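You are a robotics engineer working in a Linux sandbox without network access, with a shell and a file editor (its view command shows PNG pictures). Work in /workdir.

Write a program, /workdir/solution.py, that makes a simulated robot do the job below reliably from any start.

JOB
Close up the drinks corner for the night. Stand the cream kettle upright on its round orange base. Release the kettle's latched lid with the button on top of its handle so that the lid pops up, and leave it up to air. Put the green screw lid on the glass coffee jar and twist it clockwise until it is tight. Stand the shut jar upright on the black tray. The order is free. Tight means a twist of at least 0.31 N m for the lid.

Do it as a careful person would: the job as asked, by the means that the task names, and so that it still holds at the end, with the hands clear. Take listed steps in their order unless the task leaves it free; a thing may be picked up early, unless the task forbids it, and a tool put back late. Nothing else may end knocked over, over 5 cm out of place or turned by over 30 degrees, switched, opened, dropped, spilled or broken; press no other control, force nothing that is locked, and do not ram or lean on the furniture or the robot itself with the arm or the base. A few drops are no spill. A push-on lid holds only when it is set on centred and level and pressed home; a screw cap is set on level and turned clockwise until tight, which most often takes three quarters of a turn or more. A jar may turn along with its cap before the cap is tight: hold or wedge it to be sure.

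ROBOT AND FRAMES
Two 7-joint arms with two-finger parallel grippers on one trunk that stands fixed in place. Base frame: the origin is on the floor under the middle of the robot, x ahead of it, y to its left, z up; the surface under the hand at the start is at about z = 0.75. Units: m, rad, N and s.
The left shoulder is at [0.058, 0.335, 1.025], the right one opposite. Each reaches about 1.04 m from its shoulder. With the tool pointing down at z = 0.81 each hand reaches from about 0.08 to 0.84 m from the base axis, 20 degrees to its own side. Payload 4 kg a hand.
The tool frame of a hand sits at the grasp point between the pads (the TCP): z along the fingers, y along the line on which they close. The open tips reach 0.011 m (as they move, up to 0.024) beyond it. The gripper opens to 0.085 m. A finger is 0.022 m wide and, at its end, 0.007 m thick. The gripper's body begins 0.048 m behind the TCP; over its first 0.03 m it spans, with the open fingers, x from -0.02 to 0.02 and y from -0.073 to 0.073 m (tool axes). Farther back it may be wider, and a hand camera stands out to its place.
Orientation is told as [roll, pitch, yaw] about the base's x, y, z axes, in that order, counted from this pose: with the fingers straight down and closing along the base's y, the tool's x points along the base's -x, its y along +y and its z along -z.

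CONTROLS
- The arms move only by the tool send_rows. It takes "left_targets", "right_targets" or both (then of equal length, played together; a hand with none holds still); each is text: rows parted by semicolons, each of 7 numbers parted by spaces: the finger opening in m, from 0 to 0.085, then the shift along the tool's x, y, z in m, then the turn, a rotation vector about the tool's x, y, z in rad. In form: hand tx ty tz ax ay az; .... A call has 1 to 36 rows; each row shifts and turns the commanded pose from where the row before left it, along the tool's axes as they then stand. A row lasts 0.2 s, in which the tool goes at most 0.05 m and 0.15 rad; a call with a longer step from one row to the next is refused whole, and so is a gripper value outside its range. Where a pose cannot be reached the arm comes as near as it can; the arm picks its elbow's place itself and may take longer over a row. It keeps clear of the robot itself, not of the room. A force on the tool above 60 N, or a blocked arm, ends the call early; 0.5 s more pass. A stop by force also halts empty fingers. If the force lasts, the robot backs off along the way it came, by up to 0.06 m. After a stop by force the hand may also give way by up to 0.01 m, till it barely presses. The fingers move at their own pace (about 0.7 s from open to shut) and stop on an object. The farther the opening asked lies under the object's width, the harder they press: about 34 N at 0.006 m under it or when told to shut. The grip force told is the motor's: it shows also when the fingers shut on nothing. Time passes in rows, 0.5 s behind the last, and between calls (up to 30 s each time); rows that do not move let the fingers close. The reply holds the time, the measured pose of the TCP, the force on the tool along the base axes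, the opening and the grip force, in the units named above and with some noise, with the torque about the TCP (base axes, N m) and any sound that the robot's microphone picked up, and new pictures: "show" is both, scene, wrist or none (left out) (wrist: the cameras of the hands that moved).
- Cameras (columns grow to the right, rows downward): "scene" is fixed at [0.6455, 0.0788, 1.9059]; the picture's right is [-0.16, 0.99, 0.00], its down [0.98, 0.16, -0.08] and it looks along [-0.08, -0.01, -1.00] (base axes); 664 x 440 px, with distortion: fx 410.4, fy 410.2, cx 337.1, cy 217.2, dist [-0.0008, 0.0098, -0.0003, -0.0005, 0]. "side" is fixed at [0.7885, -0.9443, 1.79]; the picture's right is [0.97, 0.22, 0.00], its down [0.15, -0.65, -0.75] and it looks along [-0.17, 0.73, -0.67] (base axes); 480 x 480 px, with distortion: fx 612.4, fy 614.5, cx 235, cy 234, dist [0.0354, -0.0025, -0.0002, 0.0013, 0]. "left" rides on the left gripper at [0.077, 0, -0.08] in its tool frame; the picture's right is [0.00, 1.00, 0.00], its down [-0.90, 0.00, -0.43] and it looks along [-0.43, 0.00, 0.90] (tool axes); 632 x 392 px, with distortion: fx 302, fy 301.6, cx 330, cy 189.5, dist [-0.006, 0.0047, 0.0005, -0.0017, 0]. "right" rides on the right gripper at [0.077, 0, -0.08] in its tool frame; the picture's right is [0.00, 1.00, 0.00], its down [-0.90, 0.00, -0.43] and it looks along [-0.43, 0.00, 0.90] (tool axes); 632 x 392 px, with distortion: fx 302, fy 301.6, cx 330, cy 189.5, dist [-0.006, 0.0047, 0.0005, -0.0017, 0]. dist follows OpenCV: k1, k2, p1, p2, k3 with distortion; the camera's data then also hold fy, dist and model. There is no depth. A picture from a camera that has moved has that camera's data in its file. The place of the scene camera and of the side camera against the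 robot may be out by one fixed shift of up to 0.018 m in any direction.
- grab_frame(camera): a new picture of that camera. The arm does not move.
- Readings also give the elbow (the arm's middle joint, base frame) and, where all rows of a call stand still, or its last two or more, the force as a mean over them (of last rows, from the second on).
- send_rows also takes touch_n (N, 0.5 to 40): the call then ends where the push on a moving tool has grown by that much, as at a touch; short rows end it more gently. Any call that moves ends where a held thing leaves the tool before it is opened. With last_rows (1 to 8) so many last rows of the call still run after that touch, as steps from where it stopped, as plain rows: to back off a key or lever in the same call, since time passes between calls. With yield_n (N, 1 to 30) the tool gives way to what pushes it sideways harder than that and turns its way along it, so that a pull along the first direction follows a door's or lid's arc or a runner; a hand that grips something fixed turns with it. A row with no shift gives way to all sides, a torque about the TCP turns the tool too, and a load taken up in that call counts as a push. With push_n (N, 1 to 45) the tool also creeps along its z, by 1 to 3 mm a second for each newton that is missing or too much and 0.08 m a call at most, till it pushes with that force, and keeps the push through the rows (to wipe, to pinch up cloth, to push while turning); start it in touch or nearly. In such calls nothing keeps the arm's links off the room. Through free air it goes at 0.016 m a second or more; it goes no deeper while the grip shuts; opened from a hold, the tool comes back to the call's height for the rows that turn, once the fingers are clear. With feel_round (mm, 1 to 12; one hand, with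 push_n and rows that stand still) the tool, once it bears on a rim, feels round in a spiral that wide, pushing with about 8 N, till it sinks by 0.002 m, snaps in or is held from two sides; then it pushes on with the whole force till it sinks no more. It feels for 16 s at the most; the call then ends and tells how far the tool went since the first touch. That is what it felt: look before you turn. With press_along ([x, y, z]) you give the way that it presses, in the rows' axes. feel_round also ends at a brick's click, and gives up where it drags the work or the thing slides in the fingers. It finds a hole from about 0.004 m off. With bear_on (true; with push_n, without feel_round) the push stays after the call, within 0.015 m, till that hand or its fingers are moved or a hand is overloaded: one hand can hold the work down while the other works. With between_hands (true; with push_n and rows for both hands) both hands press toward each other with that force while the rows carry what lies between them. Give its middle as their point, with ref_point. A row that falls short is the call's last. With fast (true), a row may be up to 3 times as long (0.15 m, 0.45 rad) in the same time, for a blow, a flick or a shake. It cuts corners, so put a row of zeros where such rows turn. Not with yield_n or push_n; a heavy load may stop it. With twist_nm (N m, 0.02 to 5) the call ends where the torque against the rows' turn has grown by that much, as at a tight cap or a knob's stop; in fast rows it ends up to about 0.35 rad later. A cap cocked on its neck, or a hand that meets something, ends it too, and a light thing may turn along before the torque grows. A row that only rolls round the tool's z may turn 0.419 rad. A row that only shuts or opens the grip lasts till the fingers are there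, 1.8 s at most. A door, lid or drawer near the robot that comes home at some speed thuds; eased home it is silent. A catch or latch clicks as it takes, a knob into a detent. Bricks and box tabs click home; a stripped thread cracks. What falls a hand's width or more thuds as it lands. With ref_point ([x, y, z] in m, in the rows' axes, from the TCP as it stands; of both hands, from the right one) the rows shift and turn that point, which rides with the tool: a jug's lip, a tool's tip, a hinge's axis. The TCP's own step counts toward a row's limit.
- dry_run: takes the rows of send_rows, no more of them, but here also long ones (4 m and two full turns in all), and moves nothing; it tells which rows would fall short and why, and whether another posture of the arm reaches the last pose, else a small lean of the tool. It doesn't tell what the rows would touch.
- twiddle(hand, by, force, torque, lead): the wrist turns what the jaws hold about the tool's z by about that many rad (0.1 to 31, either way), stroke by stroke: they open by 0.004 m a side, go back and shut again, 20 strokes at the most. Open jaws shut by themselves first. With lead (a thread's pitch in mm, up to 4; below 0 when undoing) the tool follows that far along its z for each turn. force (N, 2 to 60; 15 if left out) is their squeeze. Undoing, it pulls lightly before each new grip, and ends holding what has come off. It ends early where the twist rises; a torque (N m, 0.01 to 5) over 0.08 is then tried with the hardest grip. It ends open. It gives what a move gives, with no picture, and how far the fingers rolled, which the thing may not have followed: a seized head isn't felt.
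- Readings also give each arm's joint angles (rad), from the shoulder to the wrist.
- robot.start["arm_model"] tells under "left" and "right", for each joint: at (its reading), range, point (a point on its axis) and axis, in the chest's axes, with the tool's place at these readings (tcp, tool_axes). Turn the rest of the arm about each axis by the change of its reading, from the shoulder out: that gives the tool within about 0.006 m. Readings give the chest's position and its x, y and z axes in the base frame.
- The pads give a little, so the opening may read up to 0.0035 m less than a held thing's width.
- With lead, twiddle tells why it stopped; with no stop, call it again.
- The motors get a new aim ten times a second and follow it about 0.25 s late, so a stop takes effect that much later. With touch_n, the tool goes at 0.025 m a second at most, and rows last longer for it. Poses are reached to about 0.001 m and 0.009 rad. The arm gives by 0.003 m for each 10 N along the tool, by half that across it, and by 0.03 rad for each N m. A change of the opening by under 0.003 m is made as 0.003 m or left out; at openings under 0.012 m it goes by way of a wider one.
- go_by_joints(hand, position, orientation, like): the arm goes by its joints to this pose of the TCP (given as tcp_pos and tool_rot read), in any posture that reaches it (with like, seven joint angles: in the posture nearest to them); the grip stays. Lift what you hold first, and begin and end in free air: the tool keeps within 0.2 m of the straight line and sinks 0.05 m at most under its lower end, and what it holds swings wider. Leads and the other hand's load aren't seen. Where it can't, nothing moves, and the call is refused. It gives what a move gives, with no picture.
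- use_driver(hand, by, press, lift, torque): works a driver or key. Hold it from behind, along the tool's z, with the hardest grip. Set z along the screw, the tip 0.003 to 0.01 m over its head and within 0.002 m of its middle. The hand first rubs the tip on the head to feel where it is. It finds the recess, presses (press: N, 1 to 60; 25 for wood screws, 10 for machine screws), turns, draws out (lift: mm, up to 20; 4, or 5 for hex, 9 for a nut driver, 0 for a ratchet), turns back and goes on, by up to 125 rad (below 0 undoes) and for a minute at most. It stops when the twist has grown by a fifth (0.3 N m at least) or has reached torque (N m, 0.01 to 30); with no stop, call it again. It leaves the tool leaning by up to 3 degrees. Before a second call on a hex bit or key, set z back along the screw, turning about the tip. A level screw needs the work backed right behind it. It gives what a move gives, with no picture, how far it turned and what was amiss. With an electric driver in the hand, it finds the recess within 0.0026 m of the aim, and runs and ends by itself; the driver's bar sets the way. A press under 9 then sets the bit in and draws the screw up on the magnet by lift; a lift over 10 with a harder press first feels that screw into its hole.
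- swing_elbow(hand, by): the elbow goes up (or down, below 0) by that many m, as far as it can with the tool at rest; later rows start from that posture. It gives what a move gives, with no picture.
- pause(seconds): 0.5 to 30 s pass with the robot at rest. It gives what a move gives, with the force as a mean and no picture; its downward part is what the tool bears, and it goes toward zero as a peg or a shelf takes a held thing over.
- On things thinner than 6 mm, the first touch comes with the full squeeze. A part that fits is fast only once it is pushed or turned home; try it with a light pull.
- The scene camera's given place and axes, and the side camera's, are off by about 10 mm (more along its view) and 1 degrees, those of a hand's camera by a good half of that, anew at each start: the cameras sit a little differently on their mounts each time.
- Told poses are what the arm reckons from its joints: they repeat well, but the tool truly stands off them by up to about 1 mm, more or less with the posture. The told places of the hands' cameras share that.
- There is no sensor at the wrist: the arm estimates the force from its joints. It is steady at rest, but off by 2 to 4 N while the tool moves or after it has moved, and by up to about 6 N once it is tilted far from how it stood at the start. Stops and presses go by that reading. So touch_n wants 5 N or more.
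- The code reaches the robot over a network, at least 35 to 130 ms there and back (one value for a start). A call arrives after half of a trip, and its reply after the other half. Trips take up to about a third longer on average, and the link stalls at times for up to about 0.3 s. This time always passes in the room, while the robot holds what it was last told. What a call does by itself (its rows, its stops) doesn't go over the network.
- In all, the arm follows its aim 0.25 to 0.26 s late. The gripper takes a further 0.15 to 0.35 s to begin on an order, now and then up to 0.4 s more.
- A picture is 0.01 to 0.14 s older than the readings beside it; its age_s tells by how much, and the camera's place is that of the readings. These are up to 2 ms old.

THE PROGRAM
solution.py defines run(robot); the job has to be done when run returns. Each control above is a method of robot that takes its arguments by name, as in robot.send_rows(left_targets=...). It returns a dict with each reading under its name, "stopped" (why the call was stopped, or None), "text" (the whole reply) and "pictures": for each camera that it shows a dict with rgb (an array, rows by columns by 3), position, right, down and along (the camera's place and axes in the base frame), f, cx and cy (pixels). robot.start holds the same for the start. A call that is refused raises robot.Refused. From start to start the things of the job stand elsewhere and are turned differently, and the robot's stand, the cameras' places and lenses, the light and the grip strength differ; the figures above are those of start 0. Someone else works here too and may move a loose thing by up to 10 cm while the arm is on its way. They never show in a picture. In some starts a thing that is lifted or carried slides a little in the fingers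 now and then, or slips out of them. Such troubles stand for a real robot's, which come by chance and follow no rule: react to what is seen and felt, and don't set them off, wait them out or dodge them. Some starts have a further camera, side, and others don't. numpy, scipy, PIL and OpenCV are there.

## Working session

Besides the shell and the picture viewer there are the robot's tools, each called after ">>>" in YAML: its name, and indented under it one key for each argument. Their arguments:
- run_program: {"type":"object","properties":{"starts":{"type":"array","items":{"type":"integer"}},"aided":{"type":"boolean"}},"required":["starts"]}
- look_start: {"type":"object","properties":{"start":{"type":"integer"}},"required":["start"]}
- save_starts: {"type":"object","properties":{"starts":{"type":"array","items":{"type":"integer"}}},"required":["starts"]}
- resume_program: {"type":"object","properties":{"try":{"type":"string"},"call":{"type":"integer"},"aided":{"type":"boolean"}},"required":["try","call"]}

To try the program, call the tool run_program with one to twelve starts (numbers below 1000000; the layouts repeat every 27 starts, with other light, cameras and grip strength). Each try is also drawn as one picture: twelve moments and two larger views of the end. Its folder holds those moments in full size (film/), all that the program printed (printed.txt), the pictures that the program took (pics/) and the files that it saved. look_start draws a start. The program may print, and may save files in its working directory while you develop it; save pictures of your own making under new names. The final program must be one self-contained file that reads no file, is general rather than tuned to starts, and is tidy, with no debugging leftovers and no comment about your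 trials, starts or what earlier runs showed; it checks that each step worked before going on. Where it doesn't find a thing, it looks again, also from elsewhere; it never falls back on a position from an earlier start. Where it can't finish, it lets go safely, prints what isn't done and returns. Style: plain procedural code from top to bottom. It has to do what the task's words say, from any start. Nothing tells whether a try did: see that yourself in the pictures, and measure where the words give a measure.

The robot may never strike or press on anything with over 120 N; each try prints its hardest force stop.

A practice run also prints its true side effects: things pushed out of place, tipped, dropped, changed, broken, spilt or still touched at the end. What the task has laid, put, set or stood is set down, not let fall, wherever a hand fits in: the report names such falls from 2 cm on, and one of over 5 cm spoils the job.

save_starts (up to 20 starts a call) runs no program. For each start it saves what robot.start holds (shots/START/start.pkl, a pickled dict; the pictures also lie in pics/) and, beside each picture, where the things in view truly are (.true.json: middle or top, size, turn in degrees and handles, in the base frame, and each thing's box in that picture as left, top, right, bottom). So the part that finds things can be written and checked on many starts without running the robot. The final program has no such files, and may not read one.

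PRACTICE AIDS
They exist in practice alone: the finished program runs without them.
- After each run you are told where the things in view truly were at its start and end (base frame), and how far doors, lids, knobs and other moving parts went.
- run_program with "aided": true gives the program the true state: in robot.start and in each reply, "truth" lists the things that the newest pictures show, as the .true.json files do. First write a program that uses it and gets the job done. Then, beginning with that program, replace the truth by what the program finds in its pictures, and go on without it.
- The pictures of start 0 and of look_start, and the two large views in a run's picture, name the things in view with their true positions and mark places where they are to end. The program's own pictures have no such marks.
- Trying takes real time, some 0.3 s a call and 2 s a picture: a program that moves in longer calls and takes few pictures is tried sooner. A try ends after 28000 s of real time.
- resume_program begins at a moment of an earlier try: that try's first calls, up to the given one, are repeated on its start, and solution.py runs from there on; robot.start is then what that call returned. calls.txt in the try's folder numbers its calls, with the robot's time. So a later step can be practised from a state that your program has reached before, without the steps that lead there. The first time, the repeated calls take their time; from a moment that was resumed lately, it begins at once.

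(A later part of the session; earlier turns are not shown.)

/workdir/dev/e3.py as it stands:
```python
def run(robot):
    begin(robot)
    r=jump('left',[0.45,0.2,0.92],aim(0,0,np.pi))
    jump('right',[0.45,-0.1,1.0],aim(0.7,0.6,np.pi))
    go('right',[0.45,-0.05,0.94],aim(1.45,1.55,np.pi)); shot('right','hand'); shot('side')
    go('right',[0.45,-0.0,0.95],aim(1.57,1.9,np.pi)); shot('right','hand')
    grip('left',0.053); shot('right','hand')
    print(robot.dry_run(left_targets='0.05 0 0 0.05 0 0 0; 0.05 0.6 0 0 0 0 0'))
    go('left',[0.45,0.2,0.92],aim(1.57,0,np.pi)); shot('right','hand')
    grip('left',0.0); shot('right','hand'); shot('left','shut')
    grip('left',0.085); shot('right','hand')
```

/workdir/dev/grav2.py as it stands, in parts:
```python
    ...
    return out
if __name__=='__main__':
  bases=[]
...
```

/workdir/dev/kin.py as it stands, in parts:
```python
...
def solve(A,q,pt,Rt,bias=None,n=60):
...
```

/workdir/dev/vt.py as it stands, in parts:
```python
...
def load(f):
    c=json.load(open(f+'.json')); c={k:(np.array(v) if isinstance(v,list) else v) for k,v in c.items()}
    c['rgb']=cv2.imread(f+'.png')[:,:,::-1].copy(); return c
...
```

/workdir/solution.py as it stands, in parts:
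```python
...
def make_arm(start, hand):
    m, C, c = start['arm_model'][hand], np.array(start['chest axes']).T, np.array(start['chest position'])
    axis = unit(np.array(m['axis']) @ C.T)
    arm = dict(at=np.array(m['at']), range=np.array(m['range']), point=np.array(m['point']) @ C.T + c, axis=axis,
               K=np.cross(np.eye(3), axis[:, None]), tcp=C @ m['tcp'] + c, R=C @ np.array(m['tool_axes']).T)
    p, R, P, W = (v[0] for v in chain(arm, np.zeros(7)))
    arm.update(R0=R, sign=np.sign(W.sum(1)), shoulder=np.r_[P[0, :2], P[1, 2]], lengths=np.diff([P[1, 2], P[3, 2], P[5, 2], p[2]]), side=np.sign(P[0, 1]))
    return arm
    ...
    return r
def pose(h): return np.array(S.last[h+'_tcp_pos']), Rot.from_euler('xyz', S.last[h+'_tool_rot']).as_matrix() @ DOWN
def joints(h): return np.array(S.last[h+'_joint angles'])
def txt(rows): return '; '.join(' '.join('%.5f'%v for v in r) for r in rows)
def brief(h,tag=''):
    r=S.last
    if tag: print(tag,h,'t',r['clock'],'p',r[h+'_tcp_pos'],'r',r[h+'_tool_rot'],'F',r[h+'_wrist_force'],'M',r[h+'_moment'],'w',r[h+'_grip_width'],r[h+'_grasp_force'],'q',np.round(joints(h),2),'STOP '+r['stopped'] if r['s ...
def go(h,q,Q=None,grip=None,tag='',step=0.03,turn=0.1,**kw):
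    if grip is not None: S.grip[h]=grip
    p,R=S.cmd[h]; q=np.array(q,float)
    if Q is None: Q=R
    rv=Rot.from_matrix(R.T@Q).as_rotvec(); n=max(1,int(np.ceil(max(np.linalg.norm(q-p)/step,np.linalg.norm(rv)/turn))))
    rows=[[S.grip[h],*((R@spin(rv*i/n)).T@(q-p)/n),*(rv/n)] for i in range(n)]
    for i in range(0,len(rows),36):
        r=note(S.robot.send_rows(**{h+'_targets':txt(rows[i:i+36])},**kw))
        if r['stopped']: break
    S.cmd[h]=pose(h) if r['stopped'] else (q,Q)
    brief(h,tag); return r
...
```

View /workdir/tmp/v.png

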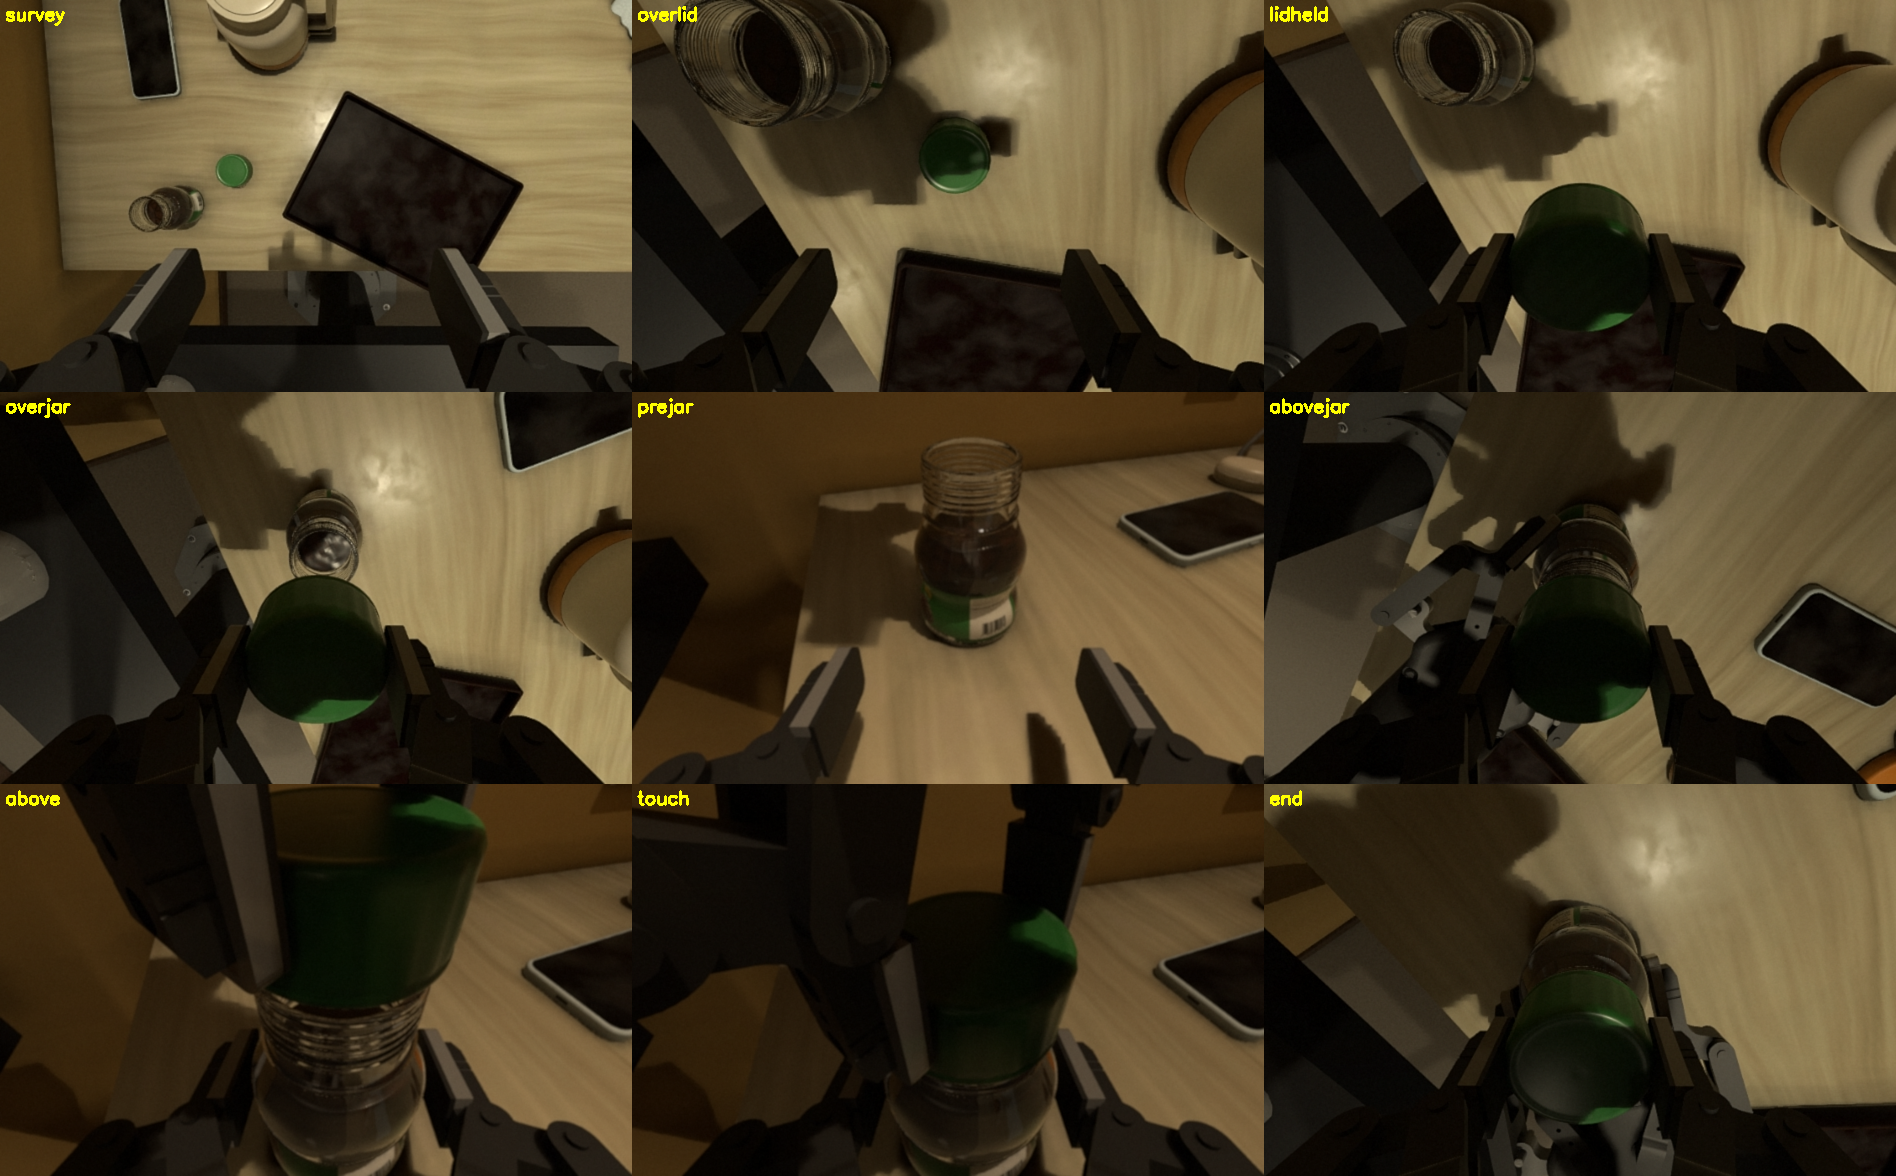

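```bash
cd /workdir; cat > dev/lay.py <<'E'
import json,glob,pickle,numpy as np
out={}
for s in range(27):
    T={}; cups=[]
    for s2 in (s,s+27):
      for f in glob.glob(f'shots/{s2}/pics/*.true.json'):
        d=json.load(open(f))
        for t in (d['things'] if isinstance(d,dict) else d):
            T[t['name']]=t
            if t['name']=='stoneware cup' and t['centre'] not in cups: cups.append(t['centre'])
    c=lambda n: np.array(T[n].get('centre',T[n].get('top'))[:2]) if n in T else None
    out[s]=dict(kettle=np.r_[c('kettle lid'),np.radians(T['electric kettle']['yaw'])],base=c('kettle base'),jar=c('coffee jar'),lid=c('lid') if 'lid' in T else np.array([0.47,0.2]),tray=np.r_[c('leather tray'),np.radians(T['leather tray']['yaw'])],cups=cups)
    o=out[s]; print(s,'K',o['kettle'][:2],T['electric kettle']['yaw'],'B',o['base'],'J',o['jar'],'L',c('lid'),'T',o['tray'][:2],T['leather tray']['yaw'],'cup',[x[:2] for x in cups if x[1]>-0.01][:2])
pickle.dump(out,open('tmp/lay.pkl','wb'))
E
python dev/lay.py
```

```text
0 K [0.74 0.14] -90.0 B [0.933 0.252] J [0.383 0.208] L [0.52 0.2 ] T [ 0.479 -0.115] 96.0 cup []
1 K [0.69 0.14] -90.0 B [0.887 0.247] J [0.415 0.286] L [0.47 0.2 ] T [ 0.423 -0.069] 63.0 cup []
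2 K [0.77  0.225] 158.0 B [0.967 0.241] J [0.521 0.105] L [0.47 0.25] T [ 0.53  -0.129] -93.0 cup []
3 K [0.613 0.089] 0.0 B [0.873 0.234] J [0.358 0.048] L [0.47 0.2 ] T [ 0.479 -0.198] -8.0 cup []
4 K [0.624 0.14 ] 28.0 B [0.912 0.405] J [0.337 0.051] L [0.47 0.2 ] T [ 0.502 -0.185] -79.0 cup []
5 K [0.617 0.128] 25.0 B [0.912 0.405] J [0.347 0.163] L [0.47 0.2 ] T [ 0.444 -0.178] -57.0 cup []
6 K [0.72  0.177] -175.0 B [0.862 0.405] J [0.347 0.238] L [0.42 0.2 ] T [ 0.504 -0.191] -73.0 cup []
7 K [0.648 0.163] 173.0 B [0.862 0.405] J [0.341 0.309] L [0.42 0.2 ] T [ 0.343 -0.15 ] -89.0 cup []
8 K [0.631 0.151] -26.0 B [0.912 0.405] J [0.514 0.292] L [0.47 0.2 ] T [ 0.477 -0.117] -9.0 cup []
9 K [0.675 0.125] 81.0 B [0.934 0.216] J [0.4   0.107] L [0.47 0.2 ] T [ 0.443 -0.202] -175.0 cup []
10 K [0.676 0.181] -69.0 B [0.926 0.226] J [ 0.388 -0.053] L [0.52 0.2 ] T [ 0.63  -0.095] -3.0 cup []
11 K [0.598 0.15 ] 179.0 B [0.862 0.455] J [0.288 0.083] L [0.42 0.25] T [ 0.497 -0.187] -178.0 cup []
12 K [0.722 0.132] -86.0 B [0.923 0.268] J [0.682 0.266] L [0.52 0.25] T [ 0.438 -0.13 ] -92.0 cup []
13 K [0.663 0.224] 170.0 B [0.862 0.455] J [0.302 0.086] L [0.42 0.25] T [ 0.456 -0.11 ] 1.0 cup []
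14 K [0.69 0.19] -90.0 B [0.912 0.455] J [0.553 0.273] L [0.47 0.25] T [ 0.611 -0.116] 94.0 cup []
15 K [0.69 0.14] -90.0 B [0.912 0.405] J [0.565 0.063] L [0.47 0.2 ] T [ 0.472 -0.237] 9.0 cup []
16 K [0.667 0.147] 101.0 B [0.919 0.24 ] J [0.333 0.231] L [0.47 0.2 ] T [ 0.555 -0.128] 176.0 cup []
17 K [0.596 0.152] 80.0 B [0.844 0.181] J [0.292 0.178] L [0.42 0.2 ] T [ 0.356 -0.292] 96.0 cup []
18 K [0.676 0.187] -162.0 B [0.912 0.405] J [0.379 0.244] L [0.47 0.2 ] T [ 0.426 -0.125] -174.0 cup []
19 K [0.681 0.168] -97.0 B [0.912 0.405] J [0.547 0.108] L [0.47 0.2 ] T [ 0.512 -0.196] 98.0 cup []
20 K [0.881 0.198] -177.0 B [0.912 0.405] J [0.336 0.034] L None T [ 0.454 -0.204] 24.0 cup []
21 K [0.655 0.158] 67.0 B [0.912 0.455] J [0.361 0.202] L [0.47 0.25] T [ 0.432 -0.257] 102.0 cup []
22 K [0.616 0.183] -89.0 B [0.81  0.229] J [0.389 0.12 ] L [0.42 0.2 ] T [ 0.52  -0.202] 5.0 cup []
23 K [0.715 0.177] 176.0 B [0.862 0.405] J [0.557 0.065] L [0.42 0.2 ] T [ 0.347 -0.145] -83.0 cup []
24 K [0.65  0.156] -86.0 B [0.975 0.221] J [0.434 0.097] L [0.47 0.2 ] T [ 0.483 -0.165] -71.0 cup []
25 K [0.74 0.19] -90.0 B [0.907 0.256] J [0.621 0.183] L [0.52 0.25] T [ 0.52  -0.095] 80.0 cup []
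26 K [0.651 0.129] 85.0 B [0.918 0.216] J [ 0.336 -0.01 ] L [0.47 0.2 ] T [ 0.471 -0.23 ] 91.0 cup []
```

```bash
mkdir -p /workdir/dev/src; cd /workdir/dev/src; cat > a_head.py <<'E'
"""Close up the drinks corner: screw the coffee jar shut and stand it on the tray,
then stand the kettle on its base and pop its lid.

A thing's place is [x, y, z of its foot, azimuth]; a pose of a hand is (position, axes).
"""
from types import SimpleNamespace

import cv2
import numpy as np
from scipy.spatial.transform import Rotation

TABLE = 0.75
CLUTTER = 0.08                      # height of the small things that stand about

LID_RADIUS, LID_HEIGHT = 0.0265, 0.026
JAR_RADIUS, JAR_HEIGHT, SHUT_HEIGHT = 0.032, 0.108, 0.112
TRAY_HALF, TRAY_FLOOR, TRAY_RIM = np.array([0.161, 0.112]), 0.005, 0.021
BASE_RADIUS, BASE_HEIGHT, PLUG_HEIGHT = 0.062, 0.016, 0.010
KETTLE_RADIUS, KETTLE_HEIGHT, KETTLE_WEIGHT = 0.062, 0.147, 14.0
BAR, BAR_THICK = 0.0955, 0.0143     # the handle's upright bar: from the kettle's axis, thickness
BUTTON, BUTTON_HEIGHT = 0.075, 0.150

TIGHT = 0.5                         # N m put on the lid, well over the 0.31 asked
SHOULDER_LIMIT = 34.3               # N m that the shoulder still lifts, as shoulder_torque reckons
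OPEN, PAD_WIDTH = 0.085, 0.022
CAMERA = np.array([0.077, 0.0, -0.08])
UP = np.array([0.0, 0.0, 1.0])
DOWN = np.diag([-1.0, 1.0, -1.0])
OTHER = {"left": "right", "right": "left"}

job = SimpleNamespace()


class Setback(Exception):
    """A step did not work and has to be begun afresh."""


# ---------------------------------------------------------------- geometry

def unit(v):
    return v / np.linalg.norm(v, axis=-1, keepdims=True)


def along(azimuth):
    return np.array([np.cos(azimuth), np.sin(azimuth), 0.0])


def wrap(angle):
    return (angle + np.pi) % (2 * np.pi) - np.pi


def spin(vector):
    return Rotation.from_rotvec(vector).as_matrix()


def turn_of(R):
    return Rotation.from_matrix(R).as_rotvec()


def apart(a, b):
    """Level distance between two places."""
    return float(np.hypot(a[0] - b[0], a[1] - b[1]))


def aim(heading, tilt=0.0):
    """Tool axes: the fingers lean by tilt degrees from straight down toward heading, camera on top."""
    return spin(heading * UP) @ spin([0.0, -np.radians(tilt), 0.0]) @ DOWN @ spin(np.pi * UP)


def shifted(pose, back=0.0, rise=0.0):
    """The pose drawn back along the fingers and raised."""
    return pose[0] - back * pose[1][:, 2] + rise * UP, pose[1]


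def between(a, b, step, turn):
    """Poses in even steps from a (left out) to b."""
    twist = turn_of(a[1].T @ b[1])
    n = int(np.ceil(max(np.linalg.norm(b[0] - a[0]) / step, np.linalg.norm(twist) / turn, 1)))
    return [(a[0] + (b[0] - a[0]) * i / n, a[1] @ spin(twist * i / n)) for i in range(1, n + 1)]


def through(*poses):
    """The poses with enough others between them to be followed joint by joint."""
    return [poses[0]] + [pose for a, b in zip(poses, poses[1:]) for pose in between(a, b, 0.05, 0.22)]


E
cat > b_arm.py <<'E'
# ---------------------------------------------------------------- arm postures

def chain(arm, q):
    """TCP, tool axes, joint points and joint axes for each row of joint angles."""
    angle = (np.atleast_2d(q) - arm.at)[..., None, None]
    turns = np.eye(3) + np.sin(angle) * arm.cross + (1 - np.cos(angle)) * (arm.cross @ arm.cross)
    R, shift, points, axes = np.tile(np.eye(3), (len(turns), 1, 1)), 0.0, [], []
    for i in range(7):
        points.append(R @ arm.point[i] + shift)
        axes.append(R @ arm.axis[i])
        R = R @ turns[:, i]
        shift = points[i] - R @ arm.point[i]
    return R @ arm.tcp + shift, R @ arm.tool, np.stack(points, 1), np.stack(axes, 1)


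def model_arm(start, hand):
    told, chest, origin = start["arm_model"][hand], np.array(start["chest axes"]).T, start["chest position"]
    axis = unit(np.array(told["axis"]) @ chest.T)
    arm = SimpleNamespace(at=np.array(told["at"]), range=np.array(told["range"]), axis=axis,
                          cross=np.cross(np.eye(3), axis[:, None]), point=told["point"] @ chest.T + origin,
                          tcp=chest @ told["tcp"] + origin, tool=chest @ np.array(told["tool_axes"]).T)
    tcp, arm.upright, points, axes = (v[0] for v in chain(arm, np.zeros(7)))
    arm.sign, arm.side = np.sign(axes.sum(1)), np.sign(points[0, 1])
    arm.shoulder = np.r_[points[0, :2], points[1, 2]]
    arm.lengths = np.diff([*points[[1, 3, 5], 2], tcp[2]])
    arm.room = abs(arm.shoulder[1]) + (0.135 if hand == "left" else 0.37)
    return arm


def zyz_angles(M, flip):
    return np.stack([np.arctan2(flip * M[:, 1, 2], flip * M[:, 0, 2]), flip * np.arccos(M[:, 2, 2].clip(-1, 1)),
                     np.arctan2(flip * M[:, 2, 1], -flip * M[:, 2, 0])], 1)


def postures(arm, p, R, swivel, flip):
    """Joint angles for poses, with the elbow swung inward by swivel and the wrist bent either way."""
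    upper, fore, hand = arm.lengths
    line = p - hand * R[:, :, 2] - arm.shoulder
    far = np.linalg.norm(line, axis=1, keepdims=True).clip(0.2, upper + fore - 0.002)
    line = unit(line)
    top = unit(UP - line * line[:, 2:])
    out = np.cos(swivel)[:, None] * top + arm.side * np.sin(swivel)[:, None] * np.cross(line, top)
    foot = (upper ** 2 - fore ** 2 + far ** 2) / (2 * far)
    u = unit(foot * line + np.sqrt(upper ** 2 - foot ** 2) * out)
    v = unit(far * line - upper * u)
    w = unit(np.cross(u, v))
    q = arm.sign * np.column_stack([zyz_angles(np.stack([np.cross(w, u), w, u], 2), 1), np.arccos((u * v).sum(1)),
                                    zyz_angles(np.stack([np.cross(w, v), w, v], 1) @ R @ arm.upright.T, flip)])
    for _ in range(4):
        tcp, axes, points, joint_axes = chain(arm, q)
        J = np.concatenate([np.cross(joint_axes, tcp[:, None] - points), joint_axes], 2)
        miss = np.concatenate([p - tcp, 0.5 * np.cross(axes, R, axis=1).sum(2)], 1)
        q = q + (J @ np.linalg.solve(J.transpose(0, 2, 1) @ J + 1e-4 * np.eye(6), miss[..., None]))[..., 0]
    return wrap(q), np.abs(miss).max(1) < 0.001


def shoulder_torque(arm, q, load):
    """What the arm's own weight and the load ask of the joint that lifts the upper arm."""
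    tcp, axes, points, joint_axes = chain(arm, q)
    shoulder, elbow, wrist = points[:, 1], points[:, 3], points[:, 5]
    moment = 48.8 * (elbow - shoulder) + 29.3 * (wrist - elbow) + 10.0 * (tcp - wrist)
    moment = moment + load.weight * (tcp + axes @ load.middle - shoulder)
    return np.abs((joint_axes[:, 1] * np.cross(moment, UP)).sum(1))


def balls(arm, q, opening, load=None):
    """Centres and radii of balls that cover the arm (the first eight), the hand and its load."""
    tcp, axes, points, _ = chain(arm, q)
    shoulder, elbow, wrist = points[:, 1], points[:, 3], points[:, 5]
    links = [a + t * (b - a) for a, b, ts in ((shoulder, elbow, (0.33, 0.67, 1)), (elbow, wrist, (0.33, 0.67, 1)),
                                              (wrist, tcp, (0.27, 0.52))) for t in ts]
    finger = [(0.004 + 0.5 * opening, 0.008, 0.014), (0.024 + 0.38 * opening, -0.035, 0.018),
              (0.045 + 0.1 * opening, -0.068, 0.02)]
    hand = [(0, side * y, z, r) for y, z, r in finger for side in (1, -1)]
    hand += [(0, 0, -0.085, 0.035), (0.079, 0, -0.096, 0.027), (-0.04, 0, -0.1, 0.022)]
    hand = np.array(hand + ([(*load.middle, load.radius)] if load else []))
    centres = np.concatenate([np.stack(links, 1), tcp[:, None] + hand[:, :3] @ axes.transpose(0, 2, 1)], 1)
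    return centres, np.r_[[0.052] * 6, 0.047, 0.042, hand[:, 3]]


def posts(past):
    """Upright cylinders (x, y, radius, top) round the things that have been seen, but for those past."""
    found = []
    for name, place in job.places.items():
        if name == "kettle" and name not in past:
            top = place[2] + KETTLE_HEIGHT
            found += [(*place[:2], KETTLE_RADIUS + 0.004, top + job.lid_up * 0.1),
                      (*(place[:3] + 0.085 * along(place[3]))[:2], 0.02, top)]
        if name == "jar" and name not in past:
            found.append((*place[:2], JAR_RADIUS, place[2] + SHUT_HEIGHT))
    return found


def clearance(hand, q, opening, load=None, past=(), other=None, at_work=True):
    """The least gap to the wall, the table's things and the other arm; at work the hand may come low."""
    arm = job.arms[hand]
    centres, radii = balls(arm, q, opening, load)
    link = np.arange(len(radii)) < 8
    gap = np.minimum(arm.room - arm.side * centres[..., 1], centres[..., 0] + 0.12) - radii
    gap = np.minimum(gap, centres[..., 2] - radii - TABLE - np.where(link | (not at_work), CLUTTER - 0.02, -0.05))
    for x, y, radius, top in posts(past):
        aside = np.hypot(centres[..., 0] - x, centres[..., 1] - y) - radius
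        gap = np.minimum(gap, np.hypot(aside.clip(0), (centres[..., 2] - top).clip(0)) - radii)
    others, their_radii = balls(job.arms[OTHER[hand]], joints(OTHER[hand]) if other is None else other,
                                job.now[OTHER[hand] + "_grip_width"])
    gaps = np.linalg.norm(centres[:, :, None] - others[0], axis=3) - radii[:, None] - their_radii - 0.01
    if at_work:
        gaps[:, 7:, 7:] = np.inf
    return np.minimum(gap, gaps.min(2)).min(1)


def routes(hand, poses, opening=OPEN, load=None, past=(), other=None):
    """Ways through the poses as (strain, a row of joint angles for each pose), the easiest first."""
    arm = job.arms[hand]
    swivel, flip = (g.ravel() for g in np.meshgrid(np.radians(np.arange(-60, 111, 7.5)), (1, -1)))
    p, R = (np.repeat(part, len(swivel), 0) for part in zip(*poses))
    q, reached = postures(arm, p, R, np.tile(swivel, len(poses)), np.tile(flip, len(poses)))
    slack = np.minimum(q - arm.range[:, 0], arm.range[:, 1] - q).min(1)
    gap = clearance(hand, q, opening, load, past, other)
    spare = SHOULDER_LIMIT - shoulder_torque(arm, q, load) if load else np.full(len(q), np.inf)
    strain = (4 * (0.5 - np.abs(q[:, 5])).clip(0) + 2 * (0.3 - np.abs(q[:, 1])).clip(0) + 2 * (0.5 - slack).clip(0)
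              + 20 * (0.04 - gap).clip(0) + 0.4 * (2.5 - spare).clip(0) + 0.1 * np.tile(swivel, len(poses)) ** 2)
    usable = reached & (slack > 0.1) & (q[:, 3] > 0.35) & (np.abs(q[:, 5]) > 0.2) & (gap > 0) & (spare > 0)
    q, strain = q.reshape(len(poses), -1, 7), np.where(usable, strain, np.inf).reshape(len(poses), -1)
    total, onward = strain[-1], []
    for i in range(len(poses) - 2, -1, -1):
        step = np.abs(q[i][:, None] - q[i + 1]).max(2)
        ahead = np.where(step < 0.7, 3 * step ** 2, np.inf) + total
        onward.insert(0, ahead.argmin(1))
        total = strain[i] + ahead.min(1)
    found = []
    for first in np.argsort(total)[:np.isfinite(total).sum()]:
        picks = [first]
        for choice in onward:
            picks.append(choice[picks[-1]])
        found.append((total[first] / len(poses), q[np.arange(len(poses)), picks]))
    return found


def easiest(hand, choices, **conditions):
    """Of choices (penalty, poses), the poses that strain the arm least; None if it can do none."""
    rated = [(penalty + found[0][0], i) for i, (penalty, poses) in enumerate(choices)
             if (found := routes(hand, poses, **conditions))]
    return choices[min(rated)[1]][1] if rated else None


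E
cat > c_move.py <<'E'
# ---------------------------------------------------------------- moving

def pose_of(hand):
    turn = Rotation.from_euler("xyz", job.now[hand + "_tool_rot"]).as_matrix()
    return np.array(job.now[hand + "_tcp_pos"]), turn @ DOWN


def joints(hand):
    return np.array(job.now[hand + "_joint angles"])


def send(hand, rows, **guards):
    text = "; ".join(" ".join(f"{v:.5f}" for v in (job.opening[hand], *row)) for row in rows)
    job.now = job.robot.send_rows(**{hand + "_targets": text}, **guards)
    return bool(job.now["stopped"])


def slide(hand, goal, step=0.02, turn=0.1, **guards):
    """Move the tool straight to a pose; tell whether something stopped it."""
    poses = [job.aimed[hand]] + between(job.aimed[hand], goal, step, turn)
    rows = [(*(a[1].T @ (b[0] - a[0])), *turn_of(a[1].T @ b[1])) for a, b in zip(poses, poses[1:])]
    stopped = any(send(hand, rows[i:i + 36], **guards) for i in range(0, len(rows), 36))
    job.aimed[hand] = pose_of(hand) if stopped or "push_n" in guards else goal
    return stopped


def reach(hand, goal, **how):
    """Slide to a pose where nothing should be in the way."""
    if slide(hand, goal, **how):
        raise Setback(f"the {hand} hand met something on its way")


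def grip(hand, opening):
    """Set the fingers, wait till they rest and return their width."""
    job.opening[hand], width = opening, np.inf
    for rows in (6, 1, 1, 1):
        send(hand, np.zeros((rows, 6)))
        before, width = width, job.now[hand + "_grip_width"]
        if abs(width - before) < 0.0007 or abs(width - opening) < 0.001:
            break
    return width


def by_joints(hand, q, pose=None):
    if pose is None:
        pose = tuple(v[0] for v in chain(job.arms[hand], q)[:2])
    angles = Rotation.from_matrix(pose[1] @ DOWN).as_euler("xyz")
    job.now = job.robot.go_by_joints(hand=hand, position=pose[0].tolist(), orientation=angles.tolist(), like=q.tolist())
    arrived = not job.now["stopped"] and np.linalg.norm(pose_of(hand)[0] - pose[0]) < 0.008
    job.aimed[hand] = pose if arrived else pose_of(hand)
    if not arrived:
        raise Setback(f"the {hand} arm did not get where it was sent")


def nearest_first(hand, found):
    return [way for _, way in sorted(found, key=lambda f: f[0] + 0.25 * np.abs(f[1][0] - joints(hand)).max())]


def rest_pose(hand):
    side = job.arms[hand].side
    return np.array([0.42, 0.18, 1.17] if side > 0 else [0.36, -0.52, 1.15]), aim(0.0, 15)


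def travel(hand, poses, **conditions):
    """Go through free air to the first of the poses, in a posture that suits them all."""
    ways = nearest_first(hand, routes(hand, poses, **conditions))[:12]
    here = joints(hand)
    rest = nearest_first(hand, routes(hand, [rest_pose(hand)]))[:4]
    least = min(0.01, clearance(hand, here, job.opening[hand], at_work=False)[0] - 0.003)
    for via in [[]] + [[way[0]] for way in rest]:
        for way in ways:
            stops = [here, *via, way[0]]
            fine = np.vstack([np.linspace(a, b, 25) for a, b in zip(stops, stops[1:])])
            if clearance(hand, fine, job.opening[hand], at_work=False).min() > least:
                path = np.vstack([np.linspace(a, b, int(np.abs(b - a).max() / 0.8) + 2)[1:]
                                  for a, b in zip(stops, stops[1:])])
                for q in path[:-1]:
                    by_joints(hand, q)
                by_joints(hand, way[0], poses[0])
                return way
    raise Setback(f"the {hand} arm finds no free way")


def follow(hand, poses, then=(), check=None, **conditions):
    """Go on from the first of the poses, where the hand is, through the others."""
    ways = [way for way in nearest_first(hand, routes(hand, [*poses, *then], **conditions))
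            if np.abs(way[0] - joints(hand)).max() < 0.4]
    if not ways:
        raise Setback(f"the {hand} arm can't go on from its posture")
    for q, pose in zip(ways[0][1:], poses[1:]):
        by_joints(hand, q, pose)
        if check:
            check()


def withdraw(hand, back=0.07):
    """Draw the empty hand back along its fingers and up into free air."""
    clear = shifted(job.aimed[hand], back)
    slide(hand, clear, step=0.015)
    slide(hand, shifted(clear, rise=max(0.0, TABLE + 0.2 - clear[0][2])))


E
cat > e_jar.py <<'E'
# ---------------------------------------------------------------- the jar

STROKE = np.radians(95)
LID_GRIP = 0.002                    # the TCP over the top of the held lid


def bearing(hand, place):
    shoulder = job.arms[hand].shoulder
    return np.arctan2(place[1] - shoulder[1], place[0] - shoulder[0])


def jar_grip(jar, heading):
    return shifted((jar[:3] + 0.055 * UP, aim(heading, 73)), back=0.006)


def jar_load(grip_pose, jar):
    return SimpleNamespace(weight=2.5, radius=JAR_RADIUS + 0.005, middle=grip_pose[1].T @ (jar[:3] + 0.055 * UP - grip_pose[0]))


def jar_approach(jar, heading):
    grip_pose = jar_grip(jar, heading)
    before = grip_pose[0] - 0.075 * along(heading), grip_pose[1]
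    return [shifted(before, rise=0.09), shifted(before, rise=0.045), before, grip_pose]


def strokes(jar, heading):
    """Poses of the left hand on the lid, narrow side to the right hand, through one clockwise stroke."""
    return [(jar[:3] + (SHUT_HEIGHT + LID_GRIP) * UP, aim(heading + a)) for a in np.linspace(STROKE, -STROKE, 7) / 2]


def tray_ways(jar, heading, tray):
    """Choices (penalty, poses) for carrying the held jar over the rim to the tray's floor."""
    lifted = jar[:3] + (TRAY_RIM + 0.01) * UP
    choices = []
    for off in ((0, 0), (0.06, 0), (-0.06, 0)):
        spot = tray[:3] + spin(tray[3] * UP)[:, :2] @ off
        for final in {heading, *np.radians([0, 30, 60, 90])}:
            for detour in (0.0, 0.1):
                poses = through(jar_grip(lifted, heading), jar_grip(lifted - detour * along(heading), heading),
                                jar_grip(np.r_[spot[:2], lifted[2]], final))
                choices.append((0.3 * abs(final - heading) + 8 * abs(off[0]) + 3 * detour,
                                poses + [jar_grip(spot + TRAY_FLOOR * UP, final)]))
    return choices


def jar_heading(jar, screwing):
    """The side from which the right hand takes the jar, so that the left can work on it too."""
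    rated = []
    for heading in np.radians(np.arange(-20, 131, 15)):
        poses = jar_approach(jar, heading)
        right = routes("right", poses, past=["jar"], other=job.arms["left"].rest)
        left = right and routes("left", strokes(jar, heading), 0.065, past=["jar"], other=right[0][1][-1])
        if right and (left or not screwing):
            rated.append((right[0][0] + (left[0][0] if screwing else 0) + 0.4 * abs(heading - bearing("right", jar)), heading))
    if not rated:
        raise Setback("the jar stands where the hands can't work on it")
    return min(rated)[1]


def pick_lid():
    lid = locate("lid")
    top = lid[:3] + (LID_HEIGHT + LID_GRIP) * UP
    choices = [(0.2 * abs(heading - 0.8), [(top + rise * UP, aim(heading)) for rise in (0.14, 0.1, 0.06, 0.0)])
               for heading in np.radians(np.arange(-75, 121, 15))]
    poses = easiest("left", choices, opening=0.075)
    if poses is None:
        raise Setback("the lid lies out of reach")
    grip("left", 0.075)
    travel("left", poses, opening=0.075)
    reach("left", poses[2])
    lid = confirm("lid")
    reach("left", (lid[:3] + (LID_HEIGHT + LID_GRIP) * UP, poses[3][1]), step=0.01, touch_n=15)
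    job.holds["left"], job.taken_at["left"] = "lid", job.aimed["left"]
    grip("left", 0.0)
    check_lid()
    reach("left", shifted(job.aimed["left"], rise=0.17))
    check_lid()


def check_lid():
    if abs(job.now["left_grip_width"] - 2 * LID_RADIUS) > 0.004:
        job.holds["left"] = None
        raise Setback("the lid is not between the fingers")


def check_jar():
    if abs(job.now["right_grip_width"] - 2 * JAR_RADIUS) > 0.008:
        job.holds["right"] = None
        raise Setback("the jar is not between the fingers")


def take_jar(screwing):
    """Close the right hand round the jar, watched by the left camera; return the hand's heading."""
    jar = locate("jar")
    heading = jar_heading(jar, screwing)
    jar = locate("jar", heading)
    poses = jar_approach(jar, heading)
    grip("right", OPEN)
    travel("right", poses, past=["jar"])
    follow("right", poses[:3], poses[3:], past=["jar"])
    jar = confirm("jar")
    reach("right", jar_grip(jar, heading), step=0.01, touch_n=15)
    job.holds["right"], job.taken_at["right"] = "jar", job.aimed["right"]
    grip("right", 0.0)
    check_jar()
    return heading


def set_lid_on(heading):
    """Lower the lid over the jar's neck, level and centred."""
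    jar = confirm("jar")
    check_lid()
    start = strokes(jar, heading)[0]
    follow("left", through(job.aimed["left"], shifted(start, rise=0.08)), [shifted(start, rise=0.04), *strokes(jar, heading)],
           opening=0.065, past=["jar"])
    check_lid()
    middle = lid_in_hand()
    on = start[0] - start[1] @ (middle - [0, 0, LID_GRIP]), start[1]
    reach("left", shifted(on, rise=0.033))
    slide("left", shifted(on, rise=-0.006), step=0.004, touch_n=7)
    if pose_of("left")[0][2] > on[0][2] + 0.009:
        raise Setback("the lid did not go over the neck")
    return on


def twist_on_jar():
    """The clockwise torque that the holding hand takes from the jar."""
    return -job.now["right_moment"][2]


def screw_tight(heading):
    """Turn stroke by stroke; the last of the way in short steps that never turn back."""
    for _ in range(14):
        idle, twists = twist_on_jar(), []
        end = aim(heading - STROKE / 2)
        slide("left", (job.aimed["left"][0], end), turn=0.08, push_n=6, twist_nm=0.3)
        while len(twists) < 4 or twists[-1] < 0.36 or max(twists[-3:]) > max(twists[:-3]) + 0.02:
            twists.append(twist_on_jar() - idle)
            left_over = turn_of(job.aimed["left"][1] @ end.T)[2]
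            if twists[-1] >= TIGHT:
                return twists[-1]
            if left_over < (0.04 if twists[-1] < 0.15 else -0.3):
                break
            reach("left", (job.aimed["left"][0], spin(-0.06 * UP) @ job.aimed["left"][1]), turn=0.031)
        else:
            return max(twists)
        check_jar()
        job.holds["left"] = None
        grip("left", 0.064)
        reach("left", (job.lid_on[0], aim(heading + STROKE / 2)), turn=0.14)
        grip("left", 0.0)
        check_lid()
    raise Setback("the lid turns without getting tight")


def close_jar():
    pick_lid()
    heading = take_jar(screwing=True)
    job.lid_on = set_lid_on(heading)
    twist = screw_tight(heading)
    job.holds["left"] = None
    grip("left", 0.075)
    withdraw("left", 0.09)
    print(f"lid screwed on with {twist:.2f} N m")


def jar_to_tray():
    if job.holds["right"] != "jar":
        take_jar(screwing=False)
    jar, grip_pose = job.places["jar"], job.aimed["right"]
    heading = np.arctan2(grip_pose[1][1, 2], grip_pose[1][0, 2])
    tray = locate("tray")
    conditions = dict(opening=2 * JAR_RADIUS, load=jar_load(grip_pose, jar), past=["jar"])
    poses = easiest("right", tray_ways(jar, heading, tray), **conditions)
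    if poses is None:
        raise Setback("the right arm finds no way to the tray")
    reach("right", shifted(grip_pose, rise=TRAY_RIM + 0.01), step=0.01)
    follow("right", poses[:-1], poses[-1:], check_jar, **conditions)
    if not slide("right", shifted(poses[-1], rise=-0.012), step=0.004, touch_n=7):
        raise Setback("the jar did not meet the tray")
    check_jar()
    job.holds["right"] = None
    grip("right", OPEN)
    job.places["jar"] = np.r_[(poses[-1][0] + poses[-1][1] @ conditions["load"].middle)[:2], TABLE + TRAY_FLOOR, 0]
    withdraw("right")
    travel("right", [rest_pose("right")])


E
cat > f_kettle.py <<'E'
# ---------------------------------------------------------------- the kettle

# The fingers take the handle's upright bar from the side, one through the loop. The hand is rolled so that
# the inner finger bears high on the bar and the outer one low: that lever keeps the full kettle level.
HANDLE_TILT, HANDLE_ROLL = 68, np.radians(36)
HANDLE_WIDTH = (BAR_THICK + PAD_WIDTH * np.sin(HANDLE_ROLL)) / np.cos(HANDLE_ROLL)
CARRY = TABLE + BASE_HEIGHT + PLUG_HEIGHT + 0.018
PULL_LIMIT = 0.04                   # how far the base may be drawn toward the robot


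def handle_grip(kettle, side):
    R = aim(kettle[3] + side * np.pi / 2, HANDLE_TILT) @ spin(side * HANDLE_ROLL * UP)
    return shifted((kettle[:3] + BAR * along(kettle[3]) + 0.087 * UP, R), back=0.007)


def handle_approach(kettle, side):
    grip_pose = handle_grip(kettle, side)
    return [shifted(grip_pose, 0.07, 0.09), shifted(grip_pose, 0.07, 0.045), shifted(grip_pose, 0.07), grip_pose]


def kettle_conditions(side):
    p, R = handle_grip(np.zeros(4), side)
    load = SimpleNamespace(weight=KETTLE_WEIGHT, radius=KETTLE_RADIUS, middle=R.T @ (0.06 * UP - p))
    return dict(opening=HANDLE_WIDTH, load=load, past=["kettle"])


def carry_poses(kettle, goal, side):
    """Lift, turn on the spot, go in a bow that keeps the handle from the things beside it, and lower."""
    begin = wrap(kettle[3] + side * np.pi / 2) - side * np.pi / 2
    places = [np.r_[kettle[:2], CARRY, a] for a in np.linspace(begin, goal[3], int(abs(goal[3] - begin) / 0.2) + 2)]
    way = goal[:2] - kettle[:2]
    bow = np.array([0.3 * way[0], min(way[1], 0.1)])
    for t in np.linspace(0, 1, int(np.linalg.norm(way) / 0.045) + 2)[1:]:
        places.append(np.r_[kettle[:2] + 2 * t * (1 - t) * bow + t * t * way, CARRY, goal[3]])
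    return [handle_grip(place, side) for place in places + [goal]]


def seat_choices(base, side, most):
    """The least pull on the base that lets the shoulder bear the kettle there, and the places it then has."""
    for pull in np.arange(0, most + 0.001, 0.01):
        spot = base[:3] - pull * along(bearing("left", base)) + BASE_HEIGHT * UP
        headings = bearing("left", base) + np.radians(np.arange(-20, 21, 8) + (40 if side < 0 else -4))
        goals = [np.r_[spot, heading - side * np.pi / 2] for heading in headings]
        rated = [(found[0][0], i) for i, goal in enumerate(goals)
                 if (found := routes("left", [handle_grip(goal, side)], **kettle_conditions(side)))]
        if rated:
            return pull, [goals[i] for _, i in sorted(rated)]
    return None, []


def carry_plan(kettle, seats):
    """The easiest (strain, side, pull, goal) for carrying the kettle from a place; None if there is none."""
    plans = []
    for side, (pull, goals) in seats.items():
        if goals and routes("left", handle_approach(kettle, side), **kettle_conditions(side)):
            for goal in goals[:3]:
                poses = handle_approach(kettle, side) + carry_poses(kettle, goal, side)
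                if found := routes("left", poses, **kettle_conditions(side)):
                    plans.append((found[0][0] + 60 * pull, side, pull, goal))
                    break
    return min(plans, key=lambda plan: plan[0], default=None)


def turn_kettle(kettle, seats):
    """Pinch the handle from behind and slide the kettle round on the table to where it can be lifted."""
    def pinch(place, tilt):
        return place[:3] + BAR * along(place[3]) + 0.1 * UP, aim(place[3] + np.pi, tilt)

    moves = [(pull, np.radians(angle)) for pull in (0, 0.06, 0.12, 0.18) for angle in range(-120, 121, 20)]
    for pull, angle in sorted(moves, key=lambda move: 10 * move[0] + abs(move[1]))[1:]:
        goal = kettle + np.r_[-pull * along(bearing("left", kettle)), angle]
        plan = carry_plan(goal, seats)
        if not plan or plan[0] - 60 * plan[2] > 1.5:
            continue
        places = [kettle + t * (goal - kettle) for t in np.linspace(0, 1, int(max(pull / 0.03, abs(angle) / 0.15)) + 2)]
        choices = [(0.01 * abs(tilt - 30), [shifted(pinch(kettle, tilt), 0.07, 0.04), shifted(pinch(kettle, tilt), 0.07)]
                    + [pinch(place, tilt) for place in places]) for tilt in (15, 30, 45)]
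        if poses := easiest("left", choices, opening=0.05, past=["kettle"]):
            break
    else:
        raise Setback("the kettle stands where it can't be taken")
    grip("left", 0.05)
    travel("left", poses, opening=0.05, past=["kettle"])
    reach("left", poses[1])
    confirm("kettle")
    reach("left", poses[2], step=0.01, touch_n=15)
    grip("left", 0.0)
    follow("left", poses[2:], opening=0.05, past=["kettle"])
    job.places["kettle"] = goal
    grip("left", 0.05)
    withdraw("left")


def pull_base(base, pull):
    """Draw the base a little toward the shoulder by its centre plug."""
    toward = -pull * along(bearing("left", base))

    def pinch(place, R):
        return place[:3] + (BASE_HEIGHT + 0.0015) * UP - R @ [-PAD_WIDTH / 2, 0, 0.0232], R

    choices = []
    for tilt in (45, 55):
        for off in (0.0, -0.3, 0.3):
            p, R = pinch(base, aim(bearing("left", base) + off, tilt))
            choices.append((0.5 * abs(off) + 0.02 * tilt, [(p + rise * UP, R) for rise in (0.16, 0.11, 0.06, 0.0)] + [(p + toward, R)]))
    poses = easiest("left", choices, opening=0.055)
    if poses is None:
        raise Setback("the base lies out of reach")
    grip("left", 0.055)
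    travel("left", poses, opening=0.055)
    follow("left", poses[:3], poses[3:], opening=0.055)
    base = confirm("base")
    p, R = pinch(base, poses[3][1])
    reach("left", (p + 0.015 * UP, R))
    slide("left", (p, R), step=0.004, touch_n=8)
    if grip("left", 0.0) > 0.01:
        reach("left", (job.aimed["left"][0] + toward, R), step=0.004)
        job.places["base"] = base + np.r_[toward, 0]
    grip("left", 0.055)
    reach("left", shifted(job.aimed["left"], rise=0.17))


def check_handle():
    if not -0.004 < job.now["left_grip_width"] - HANDLE_WIDTH < 0.005 or job.now["left_grasp_force"] < 4:
        raise Setback("the handle does not sit well between the fingers")


def take_kettle(kettle, side, goal):
    """Close the left hand on the handle; return where the kettle then stands."""
    poses = handle_approach(kettle, side)
    onward = carry_poses(kettle, goal, side)
    grip("left", OPEN)
    travel("left", poses + onward, **kettle_conditions(side))
    follow("left", poses[:3], poses[3:] + onward, **kettle_conditions(side))
    kettle = confirm("kettle")
    grip_pose = handle_grip(kettle, side)
    grip("left", HANDLE_WIDTH + 0.009)
    reach("left", shifted(grip_pose, 0.045), step=0.01)
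    reach("left", grip_pose, step=0.005, touch_n=12)
    job.holds["left"], job.taken_at["left"] = "kettle", grip_pose
    grip("left", HANDLE_WIDTH - 0.0025)
    check_handle()
    return kettle


def burden():
    """The downward force and the tilting moment that the left hand feels."""
    return -job.now["left_wrist_force"][2], np.hypot(*job.now["left_moment"][:2])


def seat_kettle(seat):
    """Lower the kettle over the base's plug; where it lands on the plug, try round about."""
    offsets = [np.zeros(3)] + [r * along(a + r * 50) for r, n in ((0.006, 6), (0.011, 10)) for a in np.arange(n) * 2 * np.pi / n]
    for offset in offsets:
        pose = seat[0] + offset, seat[1]
        reach("left", shifted(pose, rise=PLUG_HEIGHT + 0.007), step=0.005)
        reach("left", shifted(pose, rise=PLUG_HEIGHT + 0.003), step=0.002)
        free = burden()
        reach("left", shifted(pose, rise=0.004), step=0.003)
        if np.dot(np.subtract(free, burden()), (1, 10)) < 6:
            reach("left", shifted(pose, rise=-0.005), step=0.003)
            if np.dot(np.subtract(free, burden()), (1, 10)) < 5:
                break
            return
        reach("left", shifted(pose, rise=PLUG_HEIGHT + 0.007), step=0.005)
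        check_handle()
    raise Setback("the kettle did not sink onto its base")


def kettle_to_base():
    for _ in range(5):
        base = locate("base")
        job.base_home = base if job.base_home is None else job.base_home
        job.arms["left"].room = max(job.arms["left"].room, base[1] + BASE_RADIUS + 0.012)
        seats = {side: seat_choices(base, side, PULL_LIMIT - apart(base, job.base_home)) for side in (1, -1)}
        kettle = locate("kettle")
        plan = carry_plan(kettle, seats)
        if plan is None:
            turn_kettle(kettle, seats)
        elif plan[2] > 0:
            pull_base(base, min(plan[2] + 0.005, PULL_LIMIT - apart(base, job.base_home)))
        else:
            break
    else:
        raise Setback("the arm can't carry the kettle as far as its base")
    _, side, _, goal = plan
    kettle = take_kettle(kettle, side, goal)
    poses = carry_poses(kettle, goal, side)
    reach("left", poses[0], step=0.005)
    check_handle()
    follow("left", poses[:-1], poses[-1:], check_handle, **kettle_conditions(side))
    seat_kettle(kettle_in_hand(poses[-1], goal))
    job.holds["left"], job.places["kettle"] = None, goal
    job.aimed["left"] = job.aimed["left"]
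    grip("left", HANDLE_WIDTH + 0.009)
    withdraw("left")


def pop_lid():
    kettle = locate("kettle")

    def on_button(place, R):
        return place[:3] + BUTTON * along(place[3]) + BUTTON_HEIGHT * UP - R @ [-PAD_WIDTH / 2, 0, 0.0245], R

    choices = []
    for side in (1, -1):
        for off in (0.0, 0.35):
            for tilt in (35, 45, 55, 65):
                pose = on_button(kettle, aim(kettle[3] + side * (np.pi / 2 + off), tilt))
                choices.append((0.02 * abs(tilt - 45) + off, [shifted(pose, 0.05, 0.04), shifted(pose, rise=0.015), pose]))
    poses = easiest("left", choices, opening=0.0, past=["kettle"])
    if poses is None:
        raise Setback("the lid's button is out of reach")
    grip("left", 0.0)
    travel("left", poses, opening=0.0, past=["kettle"])
    kettle = confirm("kettle")
    pose = on_button(kettle, poses[2][1])
    reach("left", shifted(pose, rise=0.008), step=0.015)
    slide("left", shifted(pose, rise=-0.01), step=0.002, touch_n=8)
    print(job.now["text"][-120:].replace("\n", " "))
    away = pose[0] + 0.03 * UP + 0.02 * along(kettle[3]), pose[1]
    slide("left", away, step=0.01)
    slide("left", shifted(away, 0.1, 0.03))
    job.lid_up = True


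E
cat > g_run.py <<'E'
# ---------------------------------------------------------------- the job

def set_up(robot):
    job.robot, job.now = robot, robot.start
    job.arms = {hand: model_arm(robot.start, hand) for hand in OTHER}
    job.aimed = {hand: pose_of(hand) for hand in OTHER}
    job.opening = dict.fromkeys(OTHER, OPEN)
    job.holds, job.taken_at = dict.fromkeys(OTHER), {}
    job.places, job.mount = {}, np.zeros(6)
    job.lid_up, job.base_home = False, None
    job.arms["left"].rest = routes("left", [rest_pose("left")], other=np.zeros(7))[0][1][0]


def run(robot):
    set_up(robot)
    travel("right", [rest_pose("right")])
    survey()
    calibrate()
    close_jar()
    jar_to_tray()
    kettle_to_base()
    pop_lid()
    locate("kettle")
E
cat > d_see.py <<'E'
# ---------------------------------------------------------------- looking

# Height of the spot to look at, distance, and angle of the line of sight from the fingers.
VIEWS = {"lid": (LID_HEIGHT, 0.26, 0.28), "jar": (JAR_HEIGHT, 0.26, 0.19), "tray": (0.0, 0.5, 0.28),
         "base": (BASE_HEIGHT, 0.3, 0.28), "kettle": (KETTLE_HEIGHT, 0.27, 0.28)}
SURVEY = [(0.5, -0.05, 0.55), (0.78, 0.22, 0.48)]


def view_pose(spot, heading, tilt, distance, angle=0.28):
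    """The pose from which the hand's camera sees a spot clear of the fingers."""
    R = aim(heading, tilt)
    return spot - R @ (CAMERA + distance * np.array([-np.sin(angle), 0, np.cos(angle)])), R


def look_at(spot, distance, angle=0.28, heading=None):
    """Bring the left camera over a spot, as nearly straight above it as the arm manages."""
    best = bearing("left", spot) / 2 if heading is None else heading
    for lean in (0, 12, 24, 36):
        for off in (0.0, 0.5, -0.5):
            pose = view_pose(spot, best + off, np.degrees(angle) + lean, distance, angle)
            if any(strain < 1.0 for strain, _ in routes("left", [pose], job.opening["left"])):
                try:
                    return travel("left", [pose], opening=job.opening["left"])
                except Setback:
                    continue
    raise Setback("the camera can't be brought over the spot")


E
cat > z_truth.py <<'E'
# ---- practice: truth in place of vision
import pickle
LOG=[]; TRUTH={}
def snap(tag='',cam='left'):
    r=job.robot.grab_frame(camera=cam)
    for t in r.get('truth',[]): TRUTH[t['name']]=t
    if 'pictures' in r:
        pic=dict(r['pictures'][cam]); pic['rgb']=cv2.imencode('.png',pic['rgb'])[1]
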